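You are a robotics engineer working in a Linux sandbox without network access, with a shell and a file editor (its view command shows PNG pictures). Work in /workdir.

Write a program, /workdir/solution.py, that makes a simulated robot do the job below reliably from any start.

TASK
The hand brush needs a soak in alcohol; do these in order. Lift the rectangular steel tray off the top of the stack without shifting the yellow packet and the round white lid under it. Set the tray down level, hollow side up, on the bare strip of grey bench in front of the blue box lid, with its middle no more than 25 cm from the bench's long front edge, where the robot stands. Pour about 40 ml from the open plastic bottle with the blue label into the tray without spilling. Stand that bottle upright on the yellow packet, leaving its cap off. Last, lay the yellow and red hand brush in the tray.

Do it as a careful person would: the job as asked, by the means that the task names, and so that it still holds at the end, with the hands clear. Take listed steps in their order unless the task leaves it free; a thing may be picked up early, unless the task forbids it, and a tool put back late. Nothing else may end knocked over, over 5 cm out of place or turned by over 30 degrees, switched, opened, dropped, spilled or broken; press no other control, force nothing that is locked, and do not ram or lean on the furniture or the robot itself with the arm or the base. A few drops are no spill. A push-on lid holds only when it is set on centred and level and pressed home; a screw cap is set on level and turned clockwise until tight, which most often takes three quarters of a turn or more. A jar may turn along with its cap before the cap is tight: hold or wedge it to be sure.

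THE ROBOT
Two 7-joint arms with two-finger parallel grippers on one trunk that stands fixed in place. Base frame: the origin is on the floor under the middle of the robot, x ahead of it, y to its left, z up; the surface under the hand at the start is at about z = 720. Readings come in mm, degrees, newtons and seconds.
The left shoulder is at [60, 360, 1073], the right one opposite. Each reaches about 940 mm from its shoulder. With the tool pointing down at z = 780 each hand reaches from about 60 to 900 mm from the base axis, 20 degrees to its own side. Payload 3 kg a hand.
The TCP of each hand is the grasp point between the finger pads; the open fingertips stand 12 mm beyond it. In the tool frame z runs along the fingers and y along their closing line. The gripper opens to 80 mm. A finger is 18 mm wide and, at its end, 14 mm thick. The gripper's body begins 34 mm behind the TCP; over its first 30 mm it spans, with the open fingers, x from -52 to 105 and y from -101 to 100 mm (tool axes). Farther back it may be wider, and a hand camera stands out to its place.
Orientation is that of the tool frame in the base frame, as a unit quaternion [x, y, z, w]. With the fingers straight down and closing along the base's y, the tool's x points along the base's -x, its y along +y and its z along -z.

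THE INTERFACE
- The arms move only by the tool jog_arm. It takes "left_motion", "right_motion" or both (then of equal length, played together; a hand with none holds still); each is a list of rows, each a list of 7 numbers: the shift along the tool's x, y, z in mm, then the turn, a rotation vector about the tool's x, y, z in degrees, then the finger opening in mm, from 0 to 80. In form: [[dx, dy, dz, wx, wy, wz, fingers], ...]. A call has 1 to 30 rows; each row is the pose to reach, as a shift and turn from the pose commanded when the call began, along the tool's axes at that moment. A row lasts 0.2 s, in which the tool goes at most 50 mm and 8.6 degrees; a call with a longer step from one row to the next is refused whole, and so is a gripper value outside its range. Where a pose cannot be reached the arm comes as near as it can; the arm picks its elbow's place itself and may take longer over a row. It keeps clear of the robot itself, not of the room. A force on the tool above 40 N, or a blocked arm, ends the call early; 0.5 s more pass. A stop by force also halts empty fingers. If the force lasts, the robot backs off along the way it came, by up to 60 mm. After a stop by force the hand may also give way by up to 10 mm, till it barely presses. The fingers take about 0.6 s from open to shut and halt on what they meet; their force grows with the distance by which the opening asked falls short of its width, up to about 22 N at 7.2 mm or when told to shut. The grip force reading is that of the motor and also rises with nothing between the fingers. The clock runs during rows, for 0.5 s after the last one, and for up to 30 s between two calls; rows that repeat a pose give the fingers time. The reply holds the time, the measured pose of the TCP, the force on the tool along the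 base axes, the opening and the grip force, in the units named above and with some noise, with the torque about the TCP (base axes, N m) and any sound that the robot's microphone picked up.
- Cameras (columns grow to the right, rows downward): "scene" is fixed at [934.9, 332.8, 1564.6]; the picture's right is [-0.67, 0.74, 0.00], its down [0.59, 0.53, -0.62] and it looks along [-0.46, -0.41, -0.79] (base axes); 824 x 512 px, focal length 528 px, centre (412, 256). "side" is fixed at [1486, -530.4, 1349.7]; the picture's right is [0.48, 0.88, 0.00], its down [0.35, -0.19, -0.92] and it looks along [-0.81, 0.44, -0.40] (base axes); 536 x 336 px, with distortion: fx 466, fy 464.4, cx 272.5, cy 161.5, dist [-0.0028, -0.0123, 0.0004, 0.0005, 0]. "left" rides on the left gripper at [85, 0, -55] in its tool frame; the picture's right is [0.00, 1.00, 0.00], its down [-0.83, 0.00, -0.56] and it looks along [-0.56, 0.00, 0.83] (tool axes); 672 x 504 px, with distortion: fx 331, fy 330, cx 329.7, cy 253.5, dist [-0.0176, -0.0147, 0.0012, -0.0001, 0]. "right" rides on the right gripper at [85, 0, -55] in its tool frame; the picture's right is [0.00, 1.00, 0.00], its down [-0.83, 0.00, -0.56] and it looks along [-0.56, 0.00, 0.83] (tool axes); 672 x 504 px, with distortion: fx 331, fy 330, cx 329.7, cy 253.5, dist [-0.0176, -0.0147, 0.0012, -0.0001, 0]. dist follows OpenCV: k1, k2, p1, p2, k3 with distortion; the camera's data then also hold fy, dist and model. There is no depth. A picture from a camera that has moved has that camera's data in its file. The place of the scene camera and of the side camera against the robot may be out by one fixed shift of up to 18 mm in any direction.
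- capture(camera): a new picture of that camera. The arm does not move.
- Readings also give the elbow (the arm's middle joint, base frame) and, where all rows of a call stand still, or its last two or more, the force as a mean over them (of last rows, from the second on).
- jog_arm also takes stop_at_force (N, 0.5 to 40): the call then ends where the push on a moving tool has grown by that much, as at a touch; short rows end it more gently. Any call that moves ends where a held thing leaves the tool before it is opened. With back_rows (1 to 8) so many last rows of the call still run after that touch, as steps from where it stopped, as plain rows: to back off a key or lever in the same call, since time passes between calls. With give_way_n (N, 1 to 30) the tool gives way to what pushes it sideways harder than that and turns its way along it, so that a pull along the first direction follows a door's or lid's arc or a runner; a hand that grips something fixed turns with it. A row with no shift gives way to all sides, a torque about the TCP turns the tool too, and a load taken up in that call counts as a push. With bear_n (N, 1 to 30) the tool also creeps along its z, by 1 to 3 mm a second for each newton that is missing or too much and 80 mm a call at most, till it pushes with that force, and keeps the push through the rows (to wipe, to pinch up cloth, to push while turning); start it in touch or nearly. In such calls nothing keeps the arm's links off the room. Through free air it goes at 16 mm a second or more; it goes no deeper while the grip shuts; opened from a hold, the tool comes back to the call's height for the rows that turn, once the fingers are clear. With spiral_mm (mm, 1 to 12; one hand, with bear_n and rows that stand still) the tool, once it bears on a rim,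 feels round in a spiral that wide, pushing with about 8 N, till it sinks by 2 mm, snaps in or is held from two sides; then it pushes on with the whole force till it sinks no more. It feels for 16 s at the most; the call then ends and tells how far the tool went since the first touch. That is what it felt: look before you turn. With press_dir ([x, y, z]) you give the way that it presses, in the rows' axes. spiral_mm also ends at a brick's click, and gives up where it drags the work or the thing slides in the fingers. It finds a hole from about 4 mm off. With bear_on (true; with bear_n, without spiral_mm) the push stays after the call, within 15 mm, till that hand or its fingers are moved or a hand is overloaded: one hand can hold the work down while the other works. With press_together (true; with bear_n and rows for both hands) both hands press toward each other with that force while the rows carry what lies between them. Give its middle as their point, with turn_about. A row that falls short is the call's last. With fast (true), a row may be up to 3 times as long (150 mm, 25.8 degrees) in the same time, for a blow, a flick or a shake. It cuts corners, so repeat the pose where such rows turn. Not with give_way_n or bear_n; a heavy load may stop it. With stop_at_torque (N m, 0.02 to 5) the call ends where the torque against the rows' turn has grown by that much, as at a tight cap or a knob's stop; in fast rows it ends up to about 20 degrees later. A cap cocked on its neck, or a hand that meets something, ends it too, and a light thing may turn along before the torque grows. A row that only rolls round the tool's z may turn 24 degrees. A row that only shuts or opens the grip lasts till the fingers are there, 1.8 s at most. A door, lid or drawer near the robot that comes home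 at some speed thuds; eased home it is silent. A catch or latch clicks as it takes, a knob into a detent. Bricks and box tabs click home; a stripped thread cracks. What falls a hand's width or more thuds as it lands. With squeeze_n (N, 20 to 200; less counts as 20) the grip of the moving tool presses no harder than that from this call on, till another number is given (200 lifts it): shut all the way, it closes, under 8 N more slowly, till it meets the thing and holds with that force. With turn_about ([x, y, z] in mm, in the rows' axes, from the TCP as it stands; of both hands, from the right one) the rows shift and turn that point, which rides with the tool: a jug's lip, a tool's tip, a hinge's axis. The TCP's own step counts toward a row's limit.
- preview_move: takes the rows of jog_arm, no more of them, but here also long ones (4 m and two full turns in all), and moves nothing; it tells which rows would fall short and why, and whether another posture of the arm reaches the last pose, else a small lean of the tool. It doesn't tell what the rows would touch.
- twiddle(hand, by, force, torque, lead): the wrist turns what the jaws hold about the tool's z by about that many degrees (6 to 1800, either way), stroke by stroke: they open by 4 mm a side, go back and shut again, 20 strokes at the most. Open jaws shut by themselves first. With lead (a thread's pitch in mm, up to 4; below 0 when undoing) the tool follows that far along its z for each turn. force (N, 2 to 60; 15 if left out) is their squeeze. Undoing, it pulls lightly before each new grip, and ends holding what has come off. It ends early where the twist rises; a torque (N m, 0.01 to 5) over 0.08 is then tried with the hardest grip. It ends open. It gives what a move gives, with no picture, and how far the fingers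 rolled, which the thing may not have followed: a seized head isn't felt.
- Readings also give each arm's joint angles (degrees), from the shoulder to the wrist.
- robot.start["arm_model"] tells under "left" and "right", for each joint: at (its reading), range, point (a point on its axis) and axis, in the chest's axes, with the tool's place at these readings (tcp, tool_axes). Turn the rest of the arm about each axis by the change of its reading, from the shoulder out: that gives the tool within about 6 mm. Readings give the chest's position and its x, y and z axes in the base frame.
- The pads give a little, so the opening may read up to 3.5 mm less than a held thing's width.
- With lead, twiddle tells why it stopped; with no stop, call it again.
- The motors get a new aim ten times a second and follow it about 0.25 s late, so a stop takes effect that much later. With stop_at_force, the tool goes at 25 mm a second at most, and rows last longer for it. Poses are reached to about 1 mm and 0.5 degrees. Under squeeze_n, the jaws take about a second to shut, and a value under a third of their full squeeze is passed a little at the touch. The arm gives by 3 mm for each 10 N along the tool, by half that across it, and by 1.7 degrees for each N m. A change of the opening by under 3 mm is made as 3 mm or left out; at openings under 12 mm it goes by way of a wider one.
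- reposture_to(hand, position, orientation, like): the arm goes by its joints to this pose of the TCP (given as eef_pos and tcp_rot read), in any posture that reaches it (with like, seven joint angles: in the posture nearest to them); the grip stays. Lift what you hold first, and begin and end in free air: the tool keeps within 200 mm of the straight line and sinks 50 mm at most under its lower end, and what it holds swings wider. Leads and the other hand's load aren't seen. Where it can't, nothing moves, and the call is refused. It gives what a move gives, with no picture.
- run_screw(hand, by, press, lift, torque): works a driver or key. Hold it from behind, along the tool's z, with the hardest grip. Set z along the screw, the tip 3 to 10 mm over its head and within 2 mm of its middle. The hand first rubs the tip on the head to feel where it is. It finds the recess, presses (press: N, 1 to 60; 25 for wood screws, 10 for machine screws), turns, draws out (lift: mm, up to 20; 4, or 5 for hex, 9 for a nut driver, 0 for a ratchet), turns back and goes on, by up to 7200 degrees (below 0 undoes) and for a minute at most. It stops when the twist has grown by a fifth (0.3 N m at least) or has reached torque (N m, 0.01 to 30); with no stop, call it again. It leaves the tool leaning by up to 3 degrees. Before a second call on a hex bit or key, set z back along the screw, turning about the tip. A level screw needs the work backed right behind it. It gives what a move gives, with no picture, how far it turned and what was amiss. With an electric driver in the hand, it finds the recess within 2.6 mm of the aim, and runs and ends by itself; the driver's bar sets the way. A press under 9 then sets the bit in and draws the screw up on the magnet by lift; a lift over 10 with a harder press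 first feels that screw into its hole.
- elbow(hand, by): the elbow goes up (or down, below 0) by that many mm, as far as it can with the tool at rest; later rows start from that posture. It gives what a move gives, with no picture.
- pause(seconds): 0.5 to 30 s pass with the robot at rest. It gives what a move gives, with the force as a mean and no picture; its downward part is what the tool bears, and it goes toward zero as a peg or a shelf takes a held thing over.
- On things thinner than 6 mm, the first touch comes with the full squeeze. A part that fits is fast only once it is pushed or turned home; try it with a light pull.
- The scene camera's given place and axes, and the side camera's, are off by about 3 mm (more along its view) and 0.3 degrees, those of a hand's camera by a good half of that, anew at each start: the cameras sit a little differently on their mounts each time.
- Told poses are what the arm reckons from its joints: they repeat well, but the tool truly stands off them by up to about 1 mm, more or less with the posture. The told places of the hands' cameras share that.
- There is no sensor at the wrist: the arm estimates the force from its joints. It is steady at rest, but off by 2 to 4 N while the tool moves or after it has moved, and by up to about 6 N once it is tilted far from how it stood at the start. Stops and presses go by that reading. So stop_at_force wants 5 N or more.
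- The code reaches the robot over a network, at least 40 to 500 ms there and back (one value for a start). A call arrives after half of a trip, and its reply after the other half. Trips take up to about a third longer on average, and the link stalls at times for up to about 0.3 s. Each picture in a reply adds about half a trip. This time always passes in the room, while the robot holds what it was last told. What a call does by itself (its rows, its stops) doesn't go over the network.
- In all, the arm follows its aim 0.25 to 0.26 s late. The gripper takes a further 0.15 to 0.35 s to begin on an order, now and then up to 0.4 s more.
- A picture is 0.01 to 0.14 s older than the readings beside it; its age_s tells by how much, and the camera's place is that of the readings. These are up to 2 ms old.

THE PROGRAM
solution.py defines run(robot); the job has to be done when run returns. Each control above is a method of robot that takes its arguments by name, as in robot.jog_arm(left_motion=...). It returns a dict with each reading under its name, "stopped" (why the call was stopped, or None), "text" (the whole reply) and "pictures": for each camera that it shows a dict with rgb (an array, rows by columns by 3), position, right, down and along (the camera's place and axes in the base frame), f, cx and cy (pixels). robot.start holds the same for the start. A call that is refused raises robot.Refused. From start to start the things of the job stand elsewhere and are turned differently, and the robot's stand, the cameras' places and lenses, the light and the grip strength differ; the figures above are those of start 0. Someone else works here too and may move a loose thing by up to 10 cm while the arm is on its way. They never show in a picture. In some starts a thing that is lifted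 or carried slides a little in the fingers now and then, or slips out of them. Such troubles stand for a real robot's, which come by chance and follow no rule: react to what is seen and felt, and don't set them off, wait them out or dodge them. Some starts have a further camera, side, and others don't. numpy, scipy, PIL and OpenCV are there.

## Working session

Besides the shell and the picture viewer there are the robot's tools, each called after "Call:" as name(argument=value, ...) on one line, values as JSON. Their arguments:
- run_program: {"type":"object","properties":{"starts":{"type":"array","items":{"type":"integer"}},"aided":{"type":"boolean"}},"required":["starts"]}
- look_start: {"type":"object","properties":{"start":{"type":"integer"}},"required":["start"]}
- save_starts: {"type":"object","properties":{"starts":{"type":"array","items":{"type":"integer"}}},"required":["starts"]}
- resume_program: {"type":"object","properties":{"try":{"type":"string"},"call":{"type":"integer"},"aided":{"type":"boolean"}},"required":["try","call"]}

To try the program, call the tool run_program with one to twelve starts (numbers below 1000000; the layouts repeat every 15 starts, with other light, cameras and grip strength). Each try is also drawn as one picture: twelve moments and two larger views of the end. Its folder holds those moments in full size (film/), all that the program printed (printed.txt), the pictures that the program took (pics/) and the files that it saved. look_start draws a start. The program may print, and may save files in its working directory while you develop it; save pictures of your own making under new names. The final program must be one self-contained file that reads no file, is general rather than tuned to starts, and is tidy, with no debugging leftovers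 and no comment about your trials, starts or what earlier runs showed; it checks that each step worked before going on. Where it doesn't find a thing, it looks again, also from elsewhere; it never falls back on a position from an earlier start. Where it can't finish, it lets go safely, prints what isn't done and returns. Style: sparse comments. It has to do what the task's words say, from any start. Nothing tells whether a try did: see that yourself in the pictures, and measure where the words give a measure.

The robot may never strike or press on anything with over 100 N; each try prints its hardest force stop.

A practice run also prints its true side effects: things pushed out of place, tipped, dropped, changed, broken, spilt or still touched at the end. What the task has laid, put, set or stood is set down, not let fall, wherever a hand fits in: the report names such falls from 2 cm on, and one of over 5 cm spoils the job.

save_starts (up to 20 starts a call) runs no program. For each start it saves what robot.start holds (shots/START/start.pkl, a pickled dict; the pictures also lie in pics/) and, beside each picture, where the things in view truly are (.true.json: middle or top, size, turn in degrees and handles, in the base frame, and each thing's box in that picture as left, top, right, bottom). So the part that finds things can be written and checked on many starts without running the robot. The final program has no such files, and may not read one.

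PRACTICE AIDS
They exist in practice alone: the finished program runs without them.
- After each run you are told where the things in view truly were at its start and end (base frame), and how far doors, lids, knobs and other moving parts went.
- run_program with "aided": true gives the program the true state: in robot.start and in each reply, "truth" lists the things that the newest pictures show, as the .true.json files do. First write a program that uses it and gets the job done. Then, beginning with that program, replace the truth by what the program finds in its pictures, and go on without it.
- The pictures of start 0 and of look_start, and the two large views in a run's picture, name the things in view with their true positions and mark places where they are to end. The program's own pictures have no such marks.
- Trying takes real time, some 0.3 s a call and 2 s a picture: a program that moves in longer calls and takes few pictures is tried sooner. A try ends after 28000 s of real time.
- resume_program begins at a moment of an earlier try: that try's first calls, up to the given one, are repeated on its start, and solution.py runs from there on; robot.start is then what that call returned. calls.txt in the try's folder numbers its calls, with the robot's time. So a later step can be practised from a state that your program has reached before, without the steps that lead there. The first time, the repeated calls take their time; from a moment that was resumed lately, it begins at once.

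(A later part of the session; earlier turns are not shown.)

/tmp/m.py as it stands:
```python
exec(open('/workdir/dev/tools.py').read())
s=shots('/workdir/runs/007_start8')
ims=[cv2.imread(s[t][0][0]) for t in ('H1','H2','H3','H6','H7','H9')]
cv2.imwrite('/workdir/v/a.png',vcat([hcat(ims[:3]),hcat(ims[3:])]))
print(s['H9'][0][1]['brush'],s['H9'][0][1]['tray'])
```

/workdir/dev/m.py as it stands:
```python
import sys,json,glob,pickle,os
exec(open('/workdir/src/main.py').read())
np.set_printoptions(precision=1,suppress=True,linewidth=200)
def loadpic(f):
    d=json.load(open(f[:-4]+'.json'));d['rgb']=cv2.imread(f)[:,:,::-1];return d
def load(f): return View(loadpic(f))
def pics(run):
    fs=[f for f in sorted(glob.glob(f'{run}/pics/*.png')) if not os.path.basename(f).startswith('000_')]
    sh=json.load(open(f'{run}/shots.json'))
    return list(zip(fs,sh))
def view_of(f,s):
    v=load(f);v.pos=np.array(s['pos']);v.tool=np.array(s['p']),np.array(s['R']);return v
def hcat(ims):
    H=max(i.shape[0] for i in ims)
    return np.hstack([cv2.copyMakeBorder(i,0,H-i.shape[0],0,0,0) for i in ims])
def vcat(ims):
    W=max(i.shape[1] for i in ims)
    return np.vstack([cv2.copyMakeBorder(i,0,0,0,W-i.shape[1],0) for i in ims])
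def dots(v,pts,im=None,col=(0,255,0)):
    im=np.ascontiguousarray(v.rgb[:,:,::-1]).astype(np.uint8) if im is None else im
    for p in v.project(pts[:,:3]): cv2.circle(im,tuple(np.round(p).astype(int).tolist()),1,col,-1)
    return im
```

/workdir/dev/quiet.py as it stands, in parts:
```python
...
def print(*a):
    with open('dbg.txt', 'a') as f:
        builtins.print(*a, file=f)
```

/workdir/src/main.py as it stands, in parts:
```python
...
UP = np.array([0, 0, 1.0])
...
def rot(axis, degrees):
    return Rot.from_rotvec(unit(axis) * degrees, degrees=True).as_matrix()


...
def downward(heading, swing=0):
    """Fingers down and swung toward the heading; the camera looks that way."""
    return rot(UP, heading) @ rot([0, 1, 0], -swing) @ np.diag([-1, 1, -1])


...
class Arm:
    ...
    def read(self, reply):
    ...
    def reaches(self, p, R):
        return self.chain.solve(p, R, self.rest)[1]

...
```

Call:
run_program(starts=[43,29,30,49,50,51,52,53])

```text
start 43: the program ran to its end; ended at 241 s after 156 calls; force stops 0; side effects: none; picture: runs/024_start43/film.png
truly, at the start (base frame, mm): steel dish for used swabs middle [380.0, 0.0, 771.0], turned -90.0 degrees; bench front top [378.0, 170.0, 720.0], turned -90.0 degrees; alcohol refill bottle middle [346.0, -385.0, 795.0], turned -36.0 degrees; yellow taped packet middle [380.0, 0.0, 747.0], turned -90.0 degrees; yellow hand brush middle [820.0, 62.0, 732.0], turned -73.0 degrees; black right sandal middle [716.0, 259.0, 760.0], turned 136.0 degrees; blue screw cap middle [500.0, -250.0, 728.0], turned -90.0 degrees; white wipe middle [775.0, -91.0, 750.0], its own corners [[769.0, -13.0, 747.0], [708.0, -155.0, 721.0], [822.0, -179.0, 720.0], [794.0, -19.0, 744.0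]], 58% lying open; pale blue toothbrush middle [715.0, 91.0, 727.0], turned 95.0 degrees; yellow tape roll middle [780.0, -48.0, 735.0], turned -50.0 degrees; steel pump dish middle [930.0, 242.0, 815.0], slid to -0.0 (shut 0.0, open 6.0); cream brush cup middle [610.0, -570.0, 768.0], turned -90.0 degrees; cotton swab middle [868.0, 389.0, 747.0], turned -74.0 degrees; steel pump collar middle [930.0, 242.0, 768.0], turned -81.0 degrees; cotton swab middle [865.0, 395.0, 743.0], turned -99.0 degrees; cotton swab middle [867.0, 384.0, 741.0], turned -66.0 degrees
truly, at the end (base frame, mm): steel dish for used swabs middle [406.0, 214.0, 729.0], turned -90.0 degrees; bench front top [378.0, 170.0, 720.0], turned -90.0 degrees; alcohol refill bottle middle [379.0, -4.0, 837.0], turned -24.0 degrees; yellow taped packet middle [380.0, -1.0, 747.0], turned -90.0 degrees; yellow hand brush middle [404.0, 237.0, 738.0], turned -91.0 degrees; blue screw cap middle [500.0, -250.0, 728.0], turned -90.0 degrees; cream brush cup middle [610.0, -570.0, 768.0], turned -90.0 degrees; black right sandal middle [716.0, 259.0, 760.0], turned 136.0 degrees
truly, parts that move: steel pump dish slides from 0 (shut) to 6 (open) mm: -0 at the start, -0 to -0 on the way, -0 at the end
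Poured about 44 ml.
All steps are done.

start 29: the program ran to its end; ended at 262 s after 211 calls; force stops 0; side effects: alcohol bottle/cap was pushed out of place; picture: runs/024_start29/film.png
truly, at the start (base frame, mm): steel dish for used swabs middle [380.0, 50.0, 771.0], turned -90.0 degrees; bench front top [378.0, 220.0, 720.0], turned -90.0 degrees; alcohol refill bottle middle [456.0, -298.0, 795.0], turned 76.0 degrees; yellow taped packet middle [380.0, 50.0, 747.0], turned -90.0 degrees; yellow hand brush middle [820.0, 112.0, 732.0], turned -73.0 degrees; blue screw cap middle [500.0, -200.0, 728.0], turned -90.0 degrees; black right sandal middle [716.0, 309.0, 760.0], turned 136.0 degrees; white wipe middle [775.0, -41.0, 750.0], its own corners [[770.0, 37.0, 747.0], [708.0, -105.0, 721.0], [822.0, -129.0, 720.0], [794.0, 31.0, 744.0]], 58% lying open; pale blue toothbrush middle [715.0, 141.0, 727.0], turned 95.0 degrees; white pail lid middle [380.0, 50.0, 726.0], turned -90.0 degrees; yellow tape roll middle [780.0, 2.0, 735.0], turned -50.0 degrees; cream brush cup middle [610.0, -520.0, 768.0], turned -90.0 degrees
truly, at the end (base frame, mm): steel dish for used swabs middle [411.0, 265.0, 729.0], turned -90.0 degrees; bench front top [378.0, 220.0, 720.0], turned -90.0 degrees; alcohol refill bottle middle [378.0, 48.0, 837.0], turned 120.0 degrees; yellow taped packet middle [380.0, 50.0, 747.0], turned -90.0 degrees; yellow hand brush middle [405.0, 288.0, 738.0], turned -90.0 degrees; cream brush cup middle [610.0, -520.0, 768.0], turned -90.0 degrees; blue screw cap middle [605.0, -203.0, 728.0], turned 144.0 degrees; black right sandal middle [716.0, 309.0, 760.0], turned 136.0 degrees
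truly, parts that move: steel pump dish slides from 0 (shut) to 6 (open) mm: -0 at the start, -0 to -0 on the way, -0 at the end
Poured about 40 ml.
All steps are done.

start 30: the program ran to its end; ended at 219 s after 163 calls; force stops 0; side effects: hand brush tipped; picture: runs/024_start30/film.png
truly, at the start (base frame, mm): steel dish for used swabs middle [380.0, 0.0, 771.0], turned -90.0 degrees; bench front top [378.0, 170.0, 720.0], turned -90.0 degrees; alcohol refill bottle middle [275.0, -195.0, 795.0], turned 88.0 degrees; yellow taped packet middle [380.0, 0.0, 747.0], turned -90.0 degrees; yellow hand brush middle [820.0, 62.0, 732.0], turned -73.0 degrees; blue screw cap middle [500.0, -250.0, 728.0], turned -90.0 degrees; black right sandal middle [716.0, 259.0, 760.0], turned 136.0 degrees; white pail lid middle [380.0, 0.0, 726.0], turned -90.0 degrees; pale blue toothbrush middle [715.0, 91.0, 727.0], turned 95.0 degrees; white wipe middle [775.0, -91.0, 750.0], its own corners [[769.0, -13.0, 747.0], [708.0, -155.0, 721.0], [822.0, -179.0, 720.0], [794.0, -19.0, 744.0]], 58% lying open; steel pump dish middle [930.0, 242.0, 815.0], slid to -0.0 (shut 0.0, open 6.0); cotton swab middle [868.0, 389.0, 747.0], turned -74.0 degrees; yellow tape roll middle [780.0, -48.0, 735.0], turned -50.0 degrees; cotton swab middle [865.0, 395.0, 743.0], turned -99.0 degrees; cotton swab middle [867.0, 384.0, 741.0], turned -66.0 degrees; cotton swab middle [870.0, 394.0, 743.0], turned -99.0 degrees
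truly, at the end (base frame, mm): steel dish for used swabs middle [404.0, 214.0, 729.0], turned -90.0 degrees; bench front top [378.0, 170.0, 720.0], turned -90.0 degrees; alcohol refill bottle middle [379.0, -3.0, 837.0], turned 89.0 degrees; yellow taped packet middle [380.0, -1.0, 747.0], turned -90.0 degrees; yellow hand brush middle [403.0, 240.0, 744.0], turned -89.0 degrees; blue screw cap middle [500.0, -250.0, 728.0], turned -90.0 degrees; cream brush cup middle [610.0, -570.0, 768.0], turned -90.0 degrees; black right sandal middle [716.0, 259.0, 760.0], turned 136.0 degrees
truly, parts that move: steel pump dish slides from 0 (shut) to 6 (open) mm: -0 at the start, -0 to -0 on the way, -0 at the end
Poured about 40 ml.
All steps are done.

start 49: the program ran to its end; ended at 233 s after 179 calls; force stops 0; side effects: hand brush tipped; picture: runs/024_start49/film.png
truly, at the start (base frame, mm): steel dish for used swabs middle [380.0, 50.0, 771.0], turned -90.0 degrees; bench front top [378.0, 220.0, 720.0], turned -90.0 degrees; alcohol refill bottle middle [420.0, -232.0, 795.0], turned 78.0 degrees; yellow taped packet middle [380.0, 50.0, 747.0], turned -90.0 degrees; yellow hand brush middle [820.0, 112.0, 732.0], turned -73.0 degrees; black right sandal middle [716.0, 309.0, 760.0], turned 136.0 degrees; pale blue toothbrush middle [715.0, 141.0, 727.0], turned 95.0 degrees; blue screw cap middle [500.0, -200.0, 728.0], turned -90.0 degrees; steel pump dish middle [930.0, 292.0, 815.0], slid to -0.0 (shut 0.0, open 6.0); cotton swab middle [868.0, 439.0, 747.0], turned -74.0 degrees; cotton swab middle [865.0, 445.0, 743.0], turned -99.0 degrees; cotton swab middle [867.0, 434.0, 741.0], turned -66.0 degrees; cotton swab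 middle [870.0, 444.0, 743.0], turned -99.0 degrees; cotton swab middle [871.0, 436.0, 741.0], turned -66.0 degrees; steel pump collar middle [930.0, 292.0, 768.0], turned -81.0 degrees; cotton swab middle [871.0, 430.0, 735.0], turned -51.0 degrees
truly, at the end (base frame, mm): steel dish for used swabs middle [405.0, 265.0, 729.0], turned -90.0 degrees; bench front top [378.0, 220.0, 720.0], turned -90.0 degrees; alcohol refill bottle middle [380.0, 43.0, 837.0], turned 154.0 degrees; yellow taped packet middle [380.0, 46.0, 747.0], turned -90.0 degrees; yellow hand brush middle [416.0, 289.0, 746.0], turned -87.0 degrees; blue screw cap middle [500.0, -200.0, 728.0], turned -90.0 degrees; cream brush cup middle [610.0, -520.0, 768.0], turned -90.0 degrees; black right sandal middle [716.0, 310.0, 760.0], turned 136.0 degrees
truly, parts that move: steel pump dish slides from 0 (shut) to 6 (open) mm: -0 at the start, -0 to -0 on the way, -0 at the end
Poured about 40 ml.
All steps are done.

start 50: the program ran to its end; ended at 284 s after 220 calls; force stops 0; side effects: none; picture: runs/024_start50/film.png
truly, at the start (base frame, mm): steel dish for used swabs middle [380.0, 0.0, 771.0], turned -90.0 degrees; bench front top [378.0, 170.0, 720.0], turned -90.0 degrees; alcohol refill bottle middle [402.0, -351.0, 795.0], turned 105.0 degrees; yellow taped packet middle [380.0, 0.0, 747.0], turned -90.0 degrees; yellow hand brush middle [820.0, 62.0, 732.0], turned -73.0 degrees; blue screw cap middle [500.0, -250.0, 728.0], turned -90.0 degrees; black right sandal middle [716.0, 260.0, 760.0], turned 136.0 degrees; pale blue toothbrush middle [715.0, 91.0, 727.0], turned 95.0 degrees; cream brush cup middle [610.0, -570.0, 768.0],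 turned -90.0 degrees; white pail lid middle [380.0, 0.0, 726.0], turned -90.0 degrees
truly, at the end (base frame, mm): steel dish for used swabs middle [404.0, 215.0, 729.0], turned -90.0 degrees; bench front top [378.0, 170.0, 720.0], turned -90.0 degrees; alcohol refill bottle middle [378.0, -2.0, 837.0], turned 136.0 degrees; yellow taped packet middle [380.0, 0.0, 747.0], turned -90.0 degrees; yellow hand brush middle [403.0, 235.0, 738.0], turned -90.0 degrees; blue screw cap middle [500.0, -250.0, 728.0], turned -90.0 degrees; cream brush cup middle [610.0, -570.0, 768.0], turned -90.0 degrees; black right sandal middle [716.0, 260.0, 760.0], turned 136.0 degrees
truly, parts that move: steel pump dish slides from 0 (shut) to 6 (open) mm: -0 at the start, -0 to -0 on the way, -0 at the end
Poured about 36 ml.
All steps are done.

start 51: the program ran to its end; ended at 315 s after 229 calls; force stops 0; side effects: none; picture: runs/024_start51/film.png
truly, at the start (base frame, mm): steel dish for used swabs middle [380.0, 0.0, 771.0], turned -90.0 degrees; bench front top [378.0, 170.0, 720.0], turned -90.0 degrees; alcohol refill bottle middle [362.0, -130.0, 795.0], turned 14.0 degrees; yellow taped packet middle [380.0, 0.0, 747.0], turned -90.0 degrees; yellow hand brush middle [820.0, 62.0, 732.0], turned -73.0 degrees; black right sandal middle [716.0, 259.0, 760.0], turned 136.0 degrees; pale blue toothbrush middle [715.0, 91.0, 727.0], turned 95.0 degrees; white wipe middle [775.0, -91.0, 750.0], its own corners [[769.0, -13.0, 747.0], [708.0, -155.0, 721.0], [822.0, -179.0, 720.0], [794.0, -19.0, 744.0]], 58% lying open; steel pump dish middle [930.0, 242.0, 815.0], slid to -0.0 (shut 0.0, open 6.0); blue screw cap middle [500.0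, -250.0, 728.0], turned -90.0 degrees; steel pump collar middle [930.0, 242.0, 768.0], turned -81.0 degrees; yellow tape roll middle [780.0, -48.0, 735.0], turned -50.0 degrees; white pail lid middle [380.0, 0.0, 726.0], turned -90.0 degrees
truly, at the end (base frame, mm): steel dish for used swabs middle [293.0, 257.0, 729.0], turned -91.0 degrees; bench front top [378.0, 170.0, 720.0], turned -90.0 degrees; alcohol refill bottle middle [382.0, -5.0, 837.0], turned 33.0 degrees; yellow taped packet middle [380.0, 1.0, 747.0], turned -90.0 degrees; yellow hand brush middle [294.0, 280.0, 738.0], turned -90.0 degrees; blue screw cap middle [500.0, -250.0, 728.0], turned -90.0 degrees; cream brush cup middle [610.0, -570.0, 768.0], turned -90.0 degrees; black right sandal middle [716.0, 259.0, 760.0], turned 136.0 degrees
truly, parts that move: steel pump dish slides from 0 (shut) to 6 (open) mm: -0 at the start, -0 to -0 on the way, -0 at the end
Poured about 40 ml.
All steps are done.

start 52: the program ran to its end; ended at 117 s after 85 calls; force stops 0; side effects: alcohol bottle tipped; spilled 52 ml or g; something was spilt; picture: runs/024_start52/film.png
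truly, at the start (base frame, mm): steel dish for used swabs middle [380.0, 0.0, 771.0], turned -90.0 degrees; bench front top [378.0, 170.0, 720.0], turned -90.0 degrees; alcohol refill bottle middle [504.0, -39.0, 795.0], turned -101.0 degrees; yellow taped packet middle [380.0, 0.0, 747.0], turned -90.0 degrees; yellow hand brush middle [820.0, 62.0, 732.0], turned -73.0 degrees; blue screw cap middle [500.0, -250.0, 728.0], turned -90.0 degrees; white wipe middle [775.0, -91.0, 750.0], its own corners [[769.0, -13.0, 747.0], [708.0, -155.0, 721.0], [822.0, -179.0, 720.0], [794.0, -19.0, 744.0]], 58% lying open; black right sandal middle [716.0, 259.0, 760.0], turned 136.0 degrees; yellow tape roll middle [780.0, -48.0, 735.0], turned -50.0 degrees; white pail lid middle [380.0, 0.0, 726.0], turned -90.0 degrees; pale blue toothbrush middle [715.0, 91.0, 727.0], turned 95.0 degrees
truly, at the end (base frame, mm): steel dish for used swabs middle [397.0, 219.0, 729.0], turned -95.0 degrees; bench front top [378.0, 170.0, 720.0], turned -90.0 degrees; alcohol refill bottle middle [401.0, 199.0, 756.0], turned 149.0 degrees; yellow taped packet middle [380.0, -2.0, 747.0], turned -90.0 degrees; yellow hand brush middle [820.0, 62.0, 732.0], turned -73.0 degrees; blue screw cap middle [500.0, -250.0, 728.0], turned -90.0 degrees; black right sandal middle [716.0, 259.0, 760.0], turned 136.0 degrees; cream brush cup middle [610.0, -570.0, 768.0], turned -90.0 degrees; white pail lid middle [380.0, 0.0, 726.0], turned -90.0 degrees; pale blue toothbrush middle [715.0, 91.0, 727.0], turned 95.0 degrees
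Stopped: no standing bottle was found. Not done: pour the alcohol; stand the bottle on the packet; lay the brush in the tray.

start 53: the program ran to its end; ended at 225 s after 167 calls; force stops 0; side effects: none; picture: runs/024_start53/film.png
truly, at the start (base frame, mm): steel dish for used swabs middle [430.0, 50.0, 771.0], turned -90.0 degrees; bench front top [428.0, 220.0, 720.0], turned -90.0 degrees; alcohol refill bottle middle [383.0, -257.0, 795.0], turned 8.0 degrees; yellow taped packet middle [430.0, 50.0, 747.0], turned -90.0 degrees; yellow hand brush middle [870.0, 112.0, 732.0], turned -73.0 degrees; blue screw cap middle [550.0, -200.0, 728.0], turned -90.0 degrees; black right sandal middle [766.0, 310.0, 760.0], turned 136.0 degrees; white pail lid middle [430.0, 50.0, 726.0], turned -90.0 degrees; pale blue toothbrush middle [765.0, 141.0, 727.0], turned 95.0 degrees; white wipe middle [825.0, -41.0, 750.0], its own corners [[820.0, 37.0, 747.0], [758.0, -105.0, 721.0], [872.0, -129.0, 720.0], [844.0, 31.0, 744.0]], 58% lying open
truly, at the end (base frame, mm): steel dish for used swabs middle [455.0, 263.0, 729.0], turned -90.0 degrees; bench front top [428.0, 220.0, 720.0], turned -90.0 degrees; alcohol refill bottle middle [429.0, 48.0, 837.0], turned 22.0 degrees; yellow taped packet middle [430.0, 50.0, 747.0], turned -90.0 degrees; yellow hand brush middle [457.0, 287.0, 738.0], turned -89.0 degrees; blue screw cap middle [550.0, -200.0, 728.0], turned -90.0 degrees; cream brush cup middle [660.0, -520.0, 768.0], turned -90.0 degrees; black right sandal middle [766.0, 310.0, 760.0], turned 136.0 degrees
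truly, parts that move: steel pump dish slides from 0 (shut) to 6 (open) mm: -0 at the start, -0 to -0 on the way, -0 at the end
Poured about 40 ml.
All steps are done.
```

```bash
cd /workdir; for s in 51 52; do echo == $s; grep -n 'PLAN\|INJECT\|left the tool\|> approach_bottle\|> carry_tray\|> watch_tray\|> find_tray\|> find_bottle\|read_level\|FINAL\|> take_brush\|> brush_in_tray\|> drain' runs/024_start$s/dbg.txt | cut -c1-150; done; echo; grep -n 'left the tool' -B28 -A6 runs/024_start52/dbg.txt | grep -v ' pic ' | cut -c1-200 | tail -45
```

```text
== 51
1:PLAN {'tray': [141.58646690983943], 'bottle': [np.float64(33.30483821002825)], 'brush': [459.0631756366994]}
14:  > find_tray ([381.2, 0.15, 780.6], R[-89.8, -1.2, -0.6])
16:  > find_bottle [360.95, -129.58, 721.68]
20:  > find_tray ([380.79, -1.31, 779.96], R[-89.8, -0.0, 0.7])
32:INJECT tray 143.8392756224079 0.0
34:  > carry_tray False
40:  > find_tray ([396.53, 134.24, 743.27], R[-89.2, -6.4, 1.7])
56:  > carry_tray True
62:  > find_tray ([406.11, 215.34, 737.02], R[-90.2, -0.3, 0.7])
86:  > approach_bottle True
91:INJECT bottle 35.66721098007075 29.6
101:  > find_bottle [374.57, -129.52, 720.48]
123:  > approach_bottle True
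145:  > read_level 69.00
146:FINAL LEVEL 69.0
167:  > approach_bottle True
176:  > find_tray ([406.27, 214.39, 737.6], R[-90.3, -0.2, -0.2])
177:  > watch_tray 0.96
188:  > read_level 68.50
191:  > find_tray ([406.23, 214.63, 737.9], R[-90.2, -0.1, 0.5])
192:  > watch_tray 0.24
199:  > find_tray ([406.22, 214.22, 737.12], R[-90.1, -0.3, -0.7])
200:  > watch_tray 0.41
229:  > drain True
240:  > read_level None
257:  > read_level 50.25
258:FINAL LEVEL 50.25
262:  > find_tray ([406.12, 214.6, 737.49], R[-90.1, -0.2, -0.0])
263:  > watch_tray 0.39
279:  > take_brush ([811.43, 89.19, 742.0], [0.3, -0.95, -0.0])
282:INJECT brush 461.541100731665 0.0
290:  > find_tray ([405.72, 216.21, 738.35], R[-89.7, -0.0, 1.1])
292:  > brush_in_tray False
305:  > take_brush ([463.98, 249.03, 742.0], [-0.0, -1.0, -0.0])
317:  > find_tray ([349.8, 236.17, 737.18], R[-90.1, -0.3, 1.0])
319:  > brush_in_tray False
332:  > take_brush ([409.74, 271.31, 742.0], [0.03, -1.0, -0.0])
344:  > find_tray ([293.03, 254.76, 736.57], R[-90.6, -0.3, 0.5])
346:  > brush_in_tray False
359:  > take_brush ([356.0, 291.21, 742.0], [0.0, -1.0, -0.0])
370:  > find_tray ([293.96, 254.92, 737.46], R[-90.6, -0.1, 0.4])
372:  > brush_in_tray True
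== 52
1:PLAN {'tray': [111.5229211077566], 'bottle': [np.float64(303.39961057127795)], 'brush': [212.3136036537561]}
14:  > find_tray ([379.95, -0.76, 777.81], R[-89.9, -0.7, 0.1])
16:  > find_bottle [504.06, -39.89, 719.05]
20:  > find_tray ([379.91, -0.26, 779.42], R[-89.8, -0.0, 0.7])
32:INJECT tray 125.16825344150047 0.0
34:  > carry_tray False
40:  > find_tray ([396.16, 104.44, 744.79], R[-92.6, -7.8, 0.9])
56:  > carry_tray True
62:  > find_tray ([406.1, 212.8, 736.66], R[-89.9, -0.0, 0.7])
86:  > approach_bottle True
95:  > find_tray ([406.56, 211.53, 736.04], R[-90.0, 0.1, -0.3])
96:  > watch_tray 1.35
107:  > read_level 74.50
110:  > find_tray ([406.54, 210.97, 735.31], R[-89.9, -0.2, -0.4])
111:  > watch_tray 0.57
118:  > find_tray ([406.44, 211.17, 735.53], R[-90.1, -0.2, -0.4])
119:  > watch_tray 0.23
121:INJECT bottle 304.2361993570486 0.0
131:  > find_bottle None
135:  > find_bottle None
139:  > find_bottle None
143:  > find_bottle None
147:  > find_bottle None
151:  > find_bottle None
```

View /workdir/runs/024_start51/film.png

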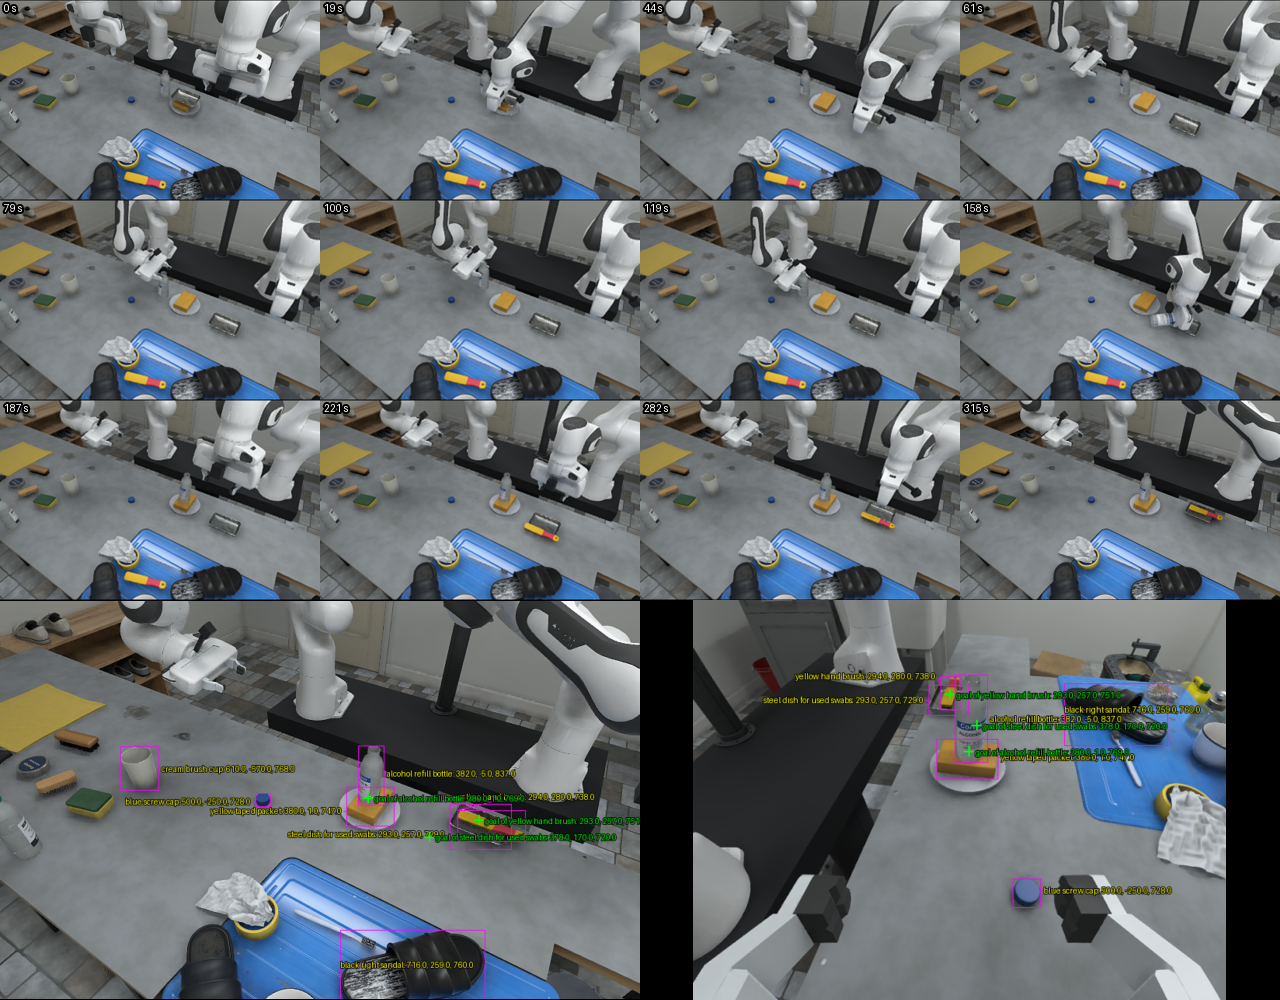

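```bash
cd /workdir; sed -n '290,372p' runs/024_start51/dbg.txt | grep -v ' pic \|fits' | sed 's/q=\[[^]]*\]//' | cut -c1-130; python3 - <<'E'
exec(open('dev/m.py').read())
P=pics('runs/024_start51')
i=[k for k,(f,sh) in enumerate(P) if 'brush_in_tray' in sh['who']][0]
sel=P[i:i+5]+P[i+12:i+15]
print([s['who'][0] for f,s in sel])
ims=[cv2.resize(cv2.imread(f),None,fx=.6,fy=.6) for f,sh in sel]
cv2.imwrite('v/a.png',vcat([hcat(ims[:4]),hcat(ims[4:])]))
E
```

```text
  > find_tray ([405.72, 216.21, 738.35], R[-89.7, -0.0, 1.1])
  > find_brush ([462.24, 252.21, 749.35], [-0.0, -1.0, -0.0])
  > brush_in_tray False
221 l travel [407, 207, 924]  w=79.8 
  > find_brush ([463.78, 252.6, 742.0], [-0.0, -1.0, -0.0])
225 l take_brush [464, 220, 857]  w=79.8 
  > find_brush ([464.41, 249.42, 742.0], [-0.0, -1.0, -0.0])
226 l take_brush [464, 218, 782]  w=41.8 
  > find_brush ([463.98, 249.03, 742.0], [-0.0, -1.0, -0.0])
229 l take_brush [463, 217, 737]  w=41.8 
235 l set_fingers [463, 217, 738]  w=32.7 
  > take_brush ([463.98, 249.03, 742.0], [-0.0, -1.0, -0.0])
237 l carry_brush [464, 217, 757]  w=30.0 
239 l carry_brush [463, 217, 818]  w=30.0 
240 l carry_brush [405, 238, 755]  w=30.0 
242 l lower [405, 238, 752]  w=30.0 stopped in row 5 (left hand): the force on the tool changed by as much as was asked; the c
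244 l lower [406, 238, 749]  w=30.4 stopped in row 6 (left hand): the force on the tool changed by as much as was asked; the c
245 l set_fingers [405, 238, 748]  w=44.5 
247 l withdraw [406, 238, 788]  w=44.5 
249 l withdraw [431, 237, 899]  w=44.5 
250 l go [406, 247, 930]  w=80.2 
  > find_tray ([349.8, 236.17, 737.18], R[-90.1, -0.3, 1.0])
  > find_brush ([409.83, 272.73, 748.18], [0.03, -1.0, -0.0])
  > brush_in_tray False
254 l travel [371, 223, 925]  w=80.2 
  > find_brush ([408.96, 273.43, 742.0], [0.03, -1.0, -0.0])
257 l take_brush [410, 242, 857]  w=80.2 
  > find_brush ([409.72, 271.27, 742.0], [0.03, -1.0, -0.0])
259 l take_brush [411, 239, 783]  w=42.2 
  > find_brush ([409.74, 271.31, 742.0], [0.03, -1.0, -0.0])
261 l take_brush [411, 240, 737]  w=42.2 
267 l set_fingers [410, 239, 738]  w=34.2 
  > take_brush ([409.74, 271.31, 742.0], [0.03, -1.0, -0.0])
270 l carry_brush [410, 240, 757]  w=32.3 
271 l carry_brush [410, 240, 816]  w=32.3 
273 l carry_brush [350, 257, 756]  w=32.3 
275 l lower [349, 258, 750]  w=32.7 stopped in row 6 (left hand): the force on the tool changed by as much as was asked; the c
277 l lower [350, 258, 741]  w=33.4 stopped in row 10 (left hand): the force on the tool changed by as much as was asked; the 
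279 l set_fingers [350, 258, 741]  w=44.1 
281 l withdraw [350, 258, 780]  w=44.1 
282 l withdraw [375, 258, 900]  w=44.1 
283 l go [351, 267, 930]  w=80.2 
  > find_tray ([293.03, 254.76, 736.57], R[-90.6, -0.3, 0.5])
  > find_brush ([356.05, 292.2, 747.57], [0.0, -1.0, -0.0])
  > brush_in_tray False
286 l travel [370, 243, 925]  w=80.2 
  > find_brush ([356.07, 293.35, 742.0], [0.0, -1.0, -0.0])
290 l take_brush [356, 262, 857]  w=80.2 
  > find_brush ([356.0, 291.27, 742.0], [0.0, -1.0, -0.0])
292 l take_brush [356, 259, 782]  w=42.2 
  > find_brush ([356.0, 291.21, 742.0], [0.0, -1.0, -0.0])
294 l take_brush [356, 259, 750]  w=42.2 stopped in row 7 (left hand): the force on the tool changed by as much as was asked; the 
296 l set_fingers [356, 259, 751]  w=29.3 
  > take_brush ([356.0, 291.21, 742.0], [0.0, -1.0, -0.0])
297 l carry_brush [356, 260, 770]  w=29.3 
299 l carry_brush [356, 260, 830]  w=29.3 
303 l carry_brush [294, 277, 767]  w=29.3 
306 l lower [294, 277, 756]  w=29.3 stopped in row 11 (left hand): the force on the tool changed by as much as was asked; the 
308 l set_fingers [294, 277, 756]  w=44.1 
309 l withdraw [293, 276, 795]  w=44.1 
311 l withdraw [318, 276, 901]  w=44.1 
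312 l go [295, 284, 930]  w=80.2 
  > find_tray ([293.96, 254.92, 737.46], R[-90.6, -0.1, 0.4])
  > find_brush ([294.59, 308.95, 748.46], [0.0, -1.0, -0.0])
  > brush_in_tray True
['brush_in_tray', 'locate_brush', 'take_brush', 'take_brush', '_lower2', 'take_brush', 'take_brush', '_lower2']
```

View /workdir/v/a.png

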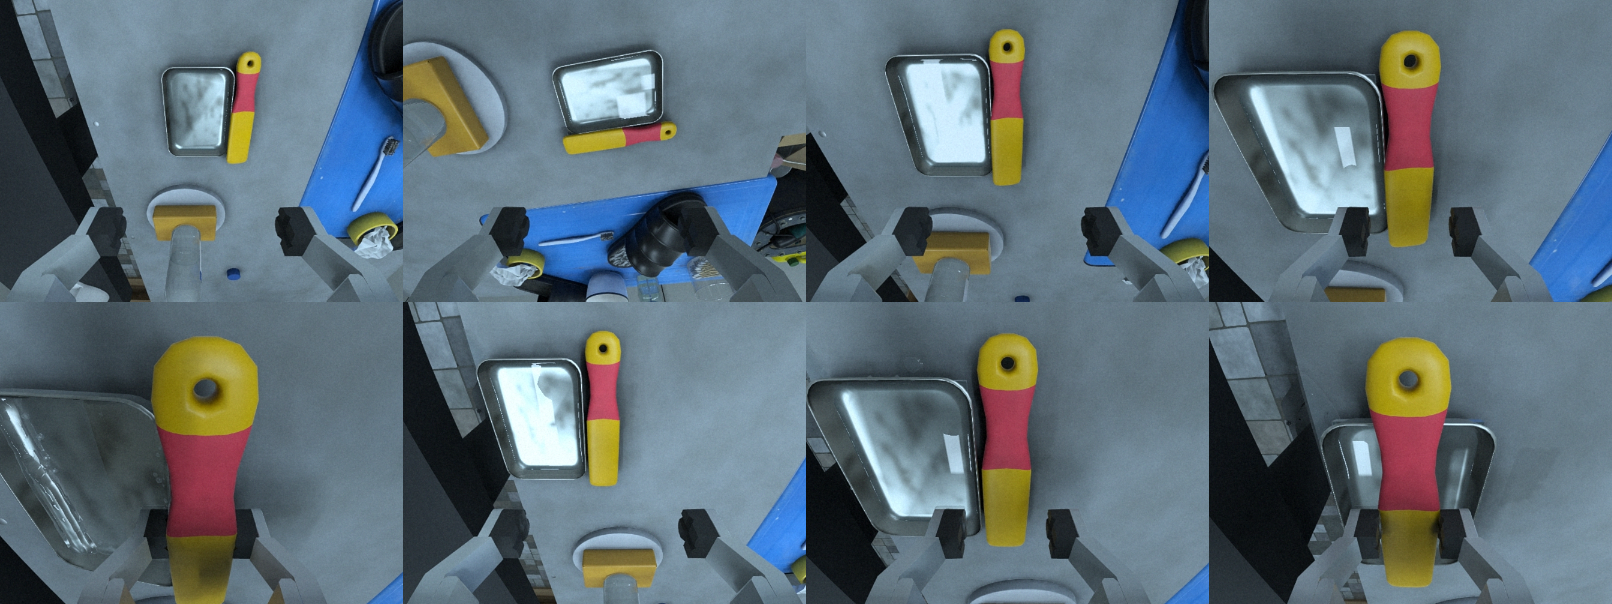

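```bash
cd /workdir; for s in 30 49; do echo == $s; grep -n 'INJECT brush' -B3 -A60 runs/024_start$s/dbg.txt | grep -v ' pic \|fits\|withdraw' | sed 's/q=\[[^]]*\]//' | cut -c1-120; done; grep -h -A1 'INJECT brush' runs/017*/dbg.txt runs/020*/dbg.txt runs/024*/dbg.txt | grep carry_brush | sed 's/q=\[[^]]*\]//' | cut -c1-60 | tr '\n' ';'
```

```text
== 30
235-  > take_brush ([810.61, 91.49, 742.0], [0.3, -0.95, -0.0])
236-175 l carry_brush [820, 61, 760]  w=29.4 
237-176 l carry_brush [805, 65, 818]  w=29.4 
238:INJECT brush 420.0492493012737 0.0
239-182 l carry_brush [477, 205, 788]  w=0.0 
240-183 l pause [477, 205, 788]  w=0.0 
241-185 l set_fingers [477, 205, 788]  w=44.2 
244-189 l go [403, 244, 930]  w=80.0 
246-  > find_tray ([403.47, 214.57, 737.44], R[-89.9, -0.1, 0.2])
247-  > find_brush ([502.36, 242.82, 748.44], [-0.09, -1.0, -0.0])
248-  > brush_in_tray False
250-193 l travel [442, 190, 925]  w=80.0 
252-  > find_brush ([503.22, 234.97, 742.0], [-0.07, -1.0, -0.0])
253-196 l take_brush [502, 202, 857]  w=80.0 
255-  > find_brush ([511.73, 240.42, 742.0], [0.01, -1.0, -0.0])
256-198 l take_brush [512, 205, 782]  w=41.9 
258-  > find_brush ([512.69, 236.24, 727.96], [0.0, -1.0, -0.0])
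259-201 l take_brush [513, 204, 737]  w=41.9 
260-202 l set_fingers [513, 204, 737]  w=29.4 
261-  > take_brush ([512.69, 236.24, 727.96], [0.0, -1.0, -0.0])
262-204 l carry_brush [512, 204, 757]  w=29.4 
263-205 l carry_brush [513, 204, 817]  w=29.4 
264-208 l carry_brush [404, 236, 764]  w=29.4 
266-211 l lower [403, 237, 750]  w=29.4 stopped in row 12 (left hand): the force on the tool changed by as much as was a
267-212 l set_fingers [403, 237, 750]  w=44.5 
270-216 l go [404, 244, 929]  w=80.0 
272-  > find_tray ([403.59, 214.96, 737.04], R[-89.9, -0.1, 0.0])
273-  > find_brush ([402.53, 271.72, 748.04], [0.02, -1.0, -0.0])
274-  > brush_in_tray True
276-219 l go [480, 491, 1020]  w=80.0 
== 49
259-  > take_brush ([818.31, 139.73, 742.0], [0.33, -0.94, -0.0])
260-190 l carry_brush [829, 110, 761]  w=29.2 
261-191 l carry_brush [814, 113, 818]  w=28.9 
262:INJECT brush 203.1837743792888 0.0
263-194 l carry_brush [683, 169, 819]  w=0.0 
264-196 l pause [683, 169, 819]  w=0.0 
265-198 l set_fingers [683, 169, 819]  w=43.7 
268-203 l travel [648, 154, 925]  w=43.7 
270-  > find_brush ([722.47, 190.82, 742.0], [-0.47, -0.88, -0.0])
271-207 l take_brush [692, 186, 857]  w=79.9 
273-  > find_brush ([714.8, 182.63, 742.0], [-0.46, -0.89, -0.0])
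274-208 l take_brush [695, 170, 796]  w=41.8 
276-  > find_brush ([715.24, 188.16, 753.06], [-0.46, -0.89, -0.0])
277-211 l take_brush [700, 161, 752]  w=41.8 
278-212 l set_fingers [700, 161, 752]  w=22.2 
279-  > take_brush ([715.24, 188.16, 753.06], [-0.46, -0.89, -0.0])
281-215 l carry_brush [700, 160, 773]  w=22.2 
282-217 l carry_brush [693, 172, 830]  w=22.2 
283-220 l carry_brush [412, 288, 766]  w=22.2 
285-222 l lower [411, 288, 761]  w=22.2 stopped in row 5 (left hand): the force on the tool changed by as much as was as
286-223 l lower [411, 288, 761]  w=22.2 stopped in row 3 (left hand): the force on the tool changed by as much as was as
287-225 l set_fingers [411, 288, 761]  w=44.0 
290-231 l go [404, 295, 930]  w=79.9 
292-  > find_tray ([403.49, 265.15, 736.53], R[-89.9, -0.5, 0.4])
293-  > find_brush ([418.94, 315.55, 747.53], [0.04, -1.0, -0.0])
294-  > brush_in_tray True
296-233 l go [480, 491, 1020]  w=79.9 
262 l carry_brush [743, 162, 839]  w=0.0 ;228 l carry_brush [454, 287, 762]  w=0.0 ;206 l carry_brush [404, 187, 771]  w=0.0 ;211 l carry_brush [687, 115, 838]  w=0.0 ;209 l carry_brush [666, 122, 838]  w=0.0 ;224 l carry_brush [406, 236, 772]  w=0.0 ;313 l carry_brush [483, 251, 819]  w=0.0 ;179 l carry_brush [482, 206, 820]  w=0.0 ;206 l carry_brush [705, 179, 839]  w=0.0 ;202 l carry_brush [762, 80, 839]  w=0.0 ;206 l carry_brush [460, 264, 784]  w=0.0 ;182 l carry_brush [477, 205, 788]  w=0.0 ;194 l carry_brush [683, 169, 819]  w=0.0 ;248 l carry_brush [745, 88, 820]  w=0.0 ;210 l carry_brush [442, 222, 780]  w=0.0 ;187 l carry_brush [715, 177, 821]  w=0.0 ;
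```

```bash
cd /workdir; python3 - <<'E'
exec(open('dev/m.py').read())
P=pics('runs/024_start49')
sel=P[-6:]
print([s['who'][0] for f,s in sel])
ims=[cv2.resize(cv2.imread(f),None,fx=.72,fy=.72) for f,sh in sel]
cv2.imwrite('v/a.png',vcat([hcat(ims[:3]),hcat(ims[3:])]))
for f,s in sel: print(np.round(s['p']),np.round(np.array(s['R'])[:,1],2))
E
```

```text
['locate_brush', 'take_brush', 'take_brush', 'bristle_side', '_lower2', 'brush_in_tray']
[648. 154. 925.] [0.2 1.  0. ]
[692. 186. 857.] [ 0.9 -0.5  0.2]
[695. 170. 796.] [ 0.9 -0.4  0.2]
[700. 161. 752.] [ 0.9 -0.5  0.2]
[412. 288. 766.] [ 1.  -0.   0.2]
[404. 295. 930.] [ 1. -0.  0.]
```

View /workdir/v/a.png

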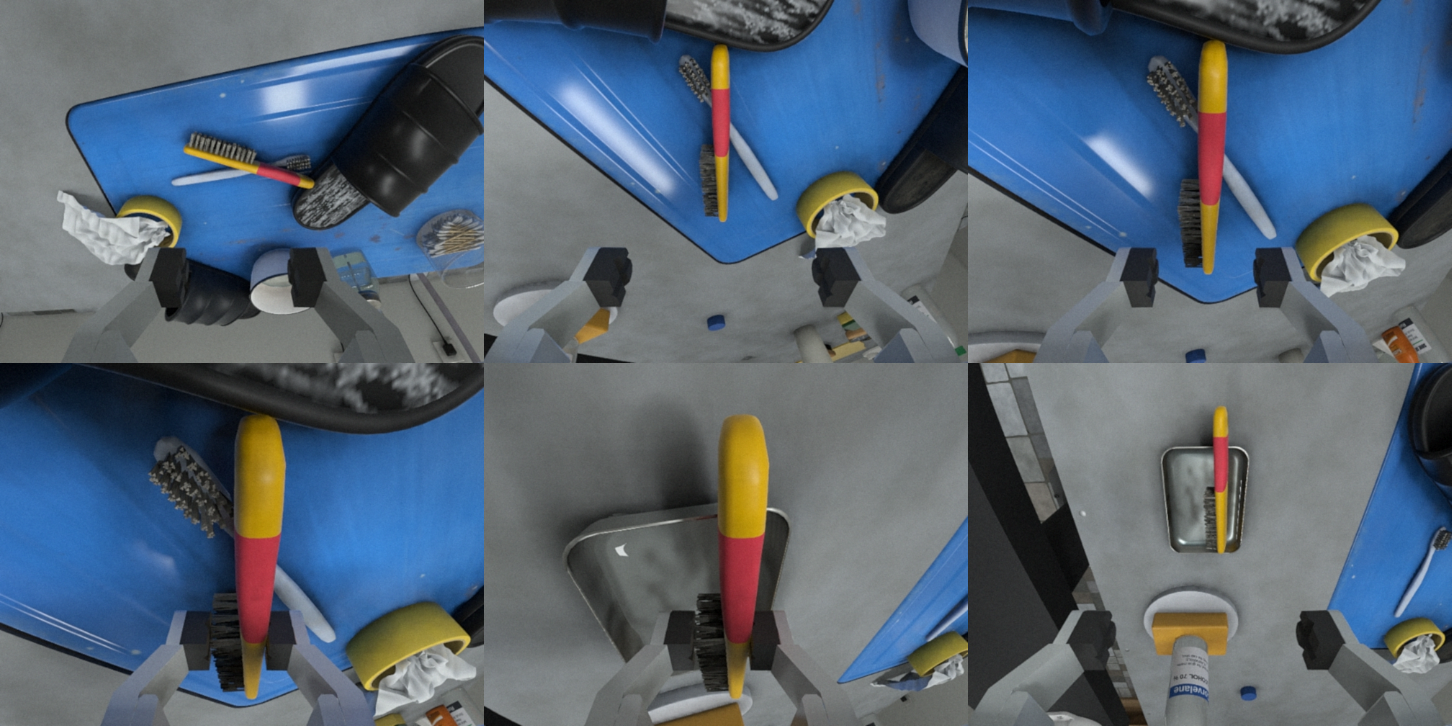

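```bash
cd /workdir; python3 - <<'E'
exec(open('dev/m.py').read())
st=pickle.load(open(sorted(glob.glob('shots/*/start.pkl'))[0],'rb'))
class Rb: start=st
a=Arm(Rb,'left',[15,10,10,140,0,40,0])
for x in (403,453,500,533,583):
  for y in (190,290):
    out=[]
    for swing in (0,7,14):
      R=downward(-90,swing)
      ax=np.cross(UP,R[:,1])
      out.append([max([0]+[r for r in (10,14,19,24,28) if a.reaches(np.array([x,y,745.]),rot(ax,s*r)@R)]) for s in (1,-1)])
    print(x,y,out)
E
grep -H 'left the tool' runs/*/dbg.txt | grep -v 'runs/017\|runs/020\|runs/024' | grep -v brush | sed 's/q=\[[^]]*\]//; s/runs.//; s/dbg.txt//' | cut -c1-90
```

```text
403 190 [[28, 28], [28, 19], [28, 14]]
403 290 [[28, 28], [28, 14], [28, 14]]
453 190 [[28, 28], [28, 19], [28, 19]]
453 290 [[28, 28], [28, 19], [28, 19]]
500 190 [[28, 28], [28, 24], [28, 19]]
500 290 [[28, 24], [28, 19], [28, 19]]
533 190 [[28, 28], [28, 28], [28, 24]]
533 290 [[28, 28], [28, 24], [28, 24]]
583 190 [[28, 28], [28, 28], [28, 28]]
583 290 [[28, 28], [28, 28], [28, 28]]
007_start9/:24 left [420. 290. 803.] d=[0.1 0.3 0.3] a=0.1  F=[ 0.7 -0.3  0.2] w=0.0 NOT O
008_start21/:57 r _read2 [362, -133, 874]  w=27.0 stopped in row 5 (right hand): the held 
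010_start21/:28 l carry_tray [355, 206, 809]  w=0.0 stopped in row 11 (left hand): the hel
010_start23/:31 l carry_tray [408, 252, 810]  w=0.0 stopped in row 11 (left hand): the hel
013_start26/:25 l carry_tray [358, 208, 810]  w=0.0 stopped in row 11 (left hand): the hel
015_start31/:64 r take_bottle [386, -78, 874]  w=27.2 stopped in row 5 (right hand): the h
015_start39/:32 l carry_tray [411, 267, 755]  w=0.0 stopped in row 6 (left hand): the held
015_start39/:50 l carry_tray [411, 268, 776]  w=0.0 stopped in row 7 (left hand): the held
```

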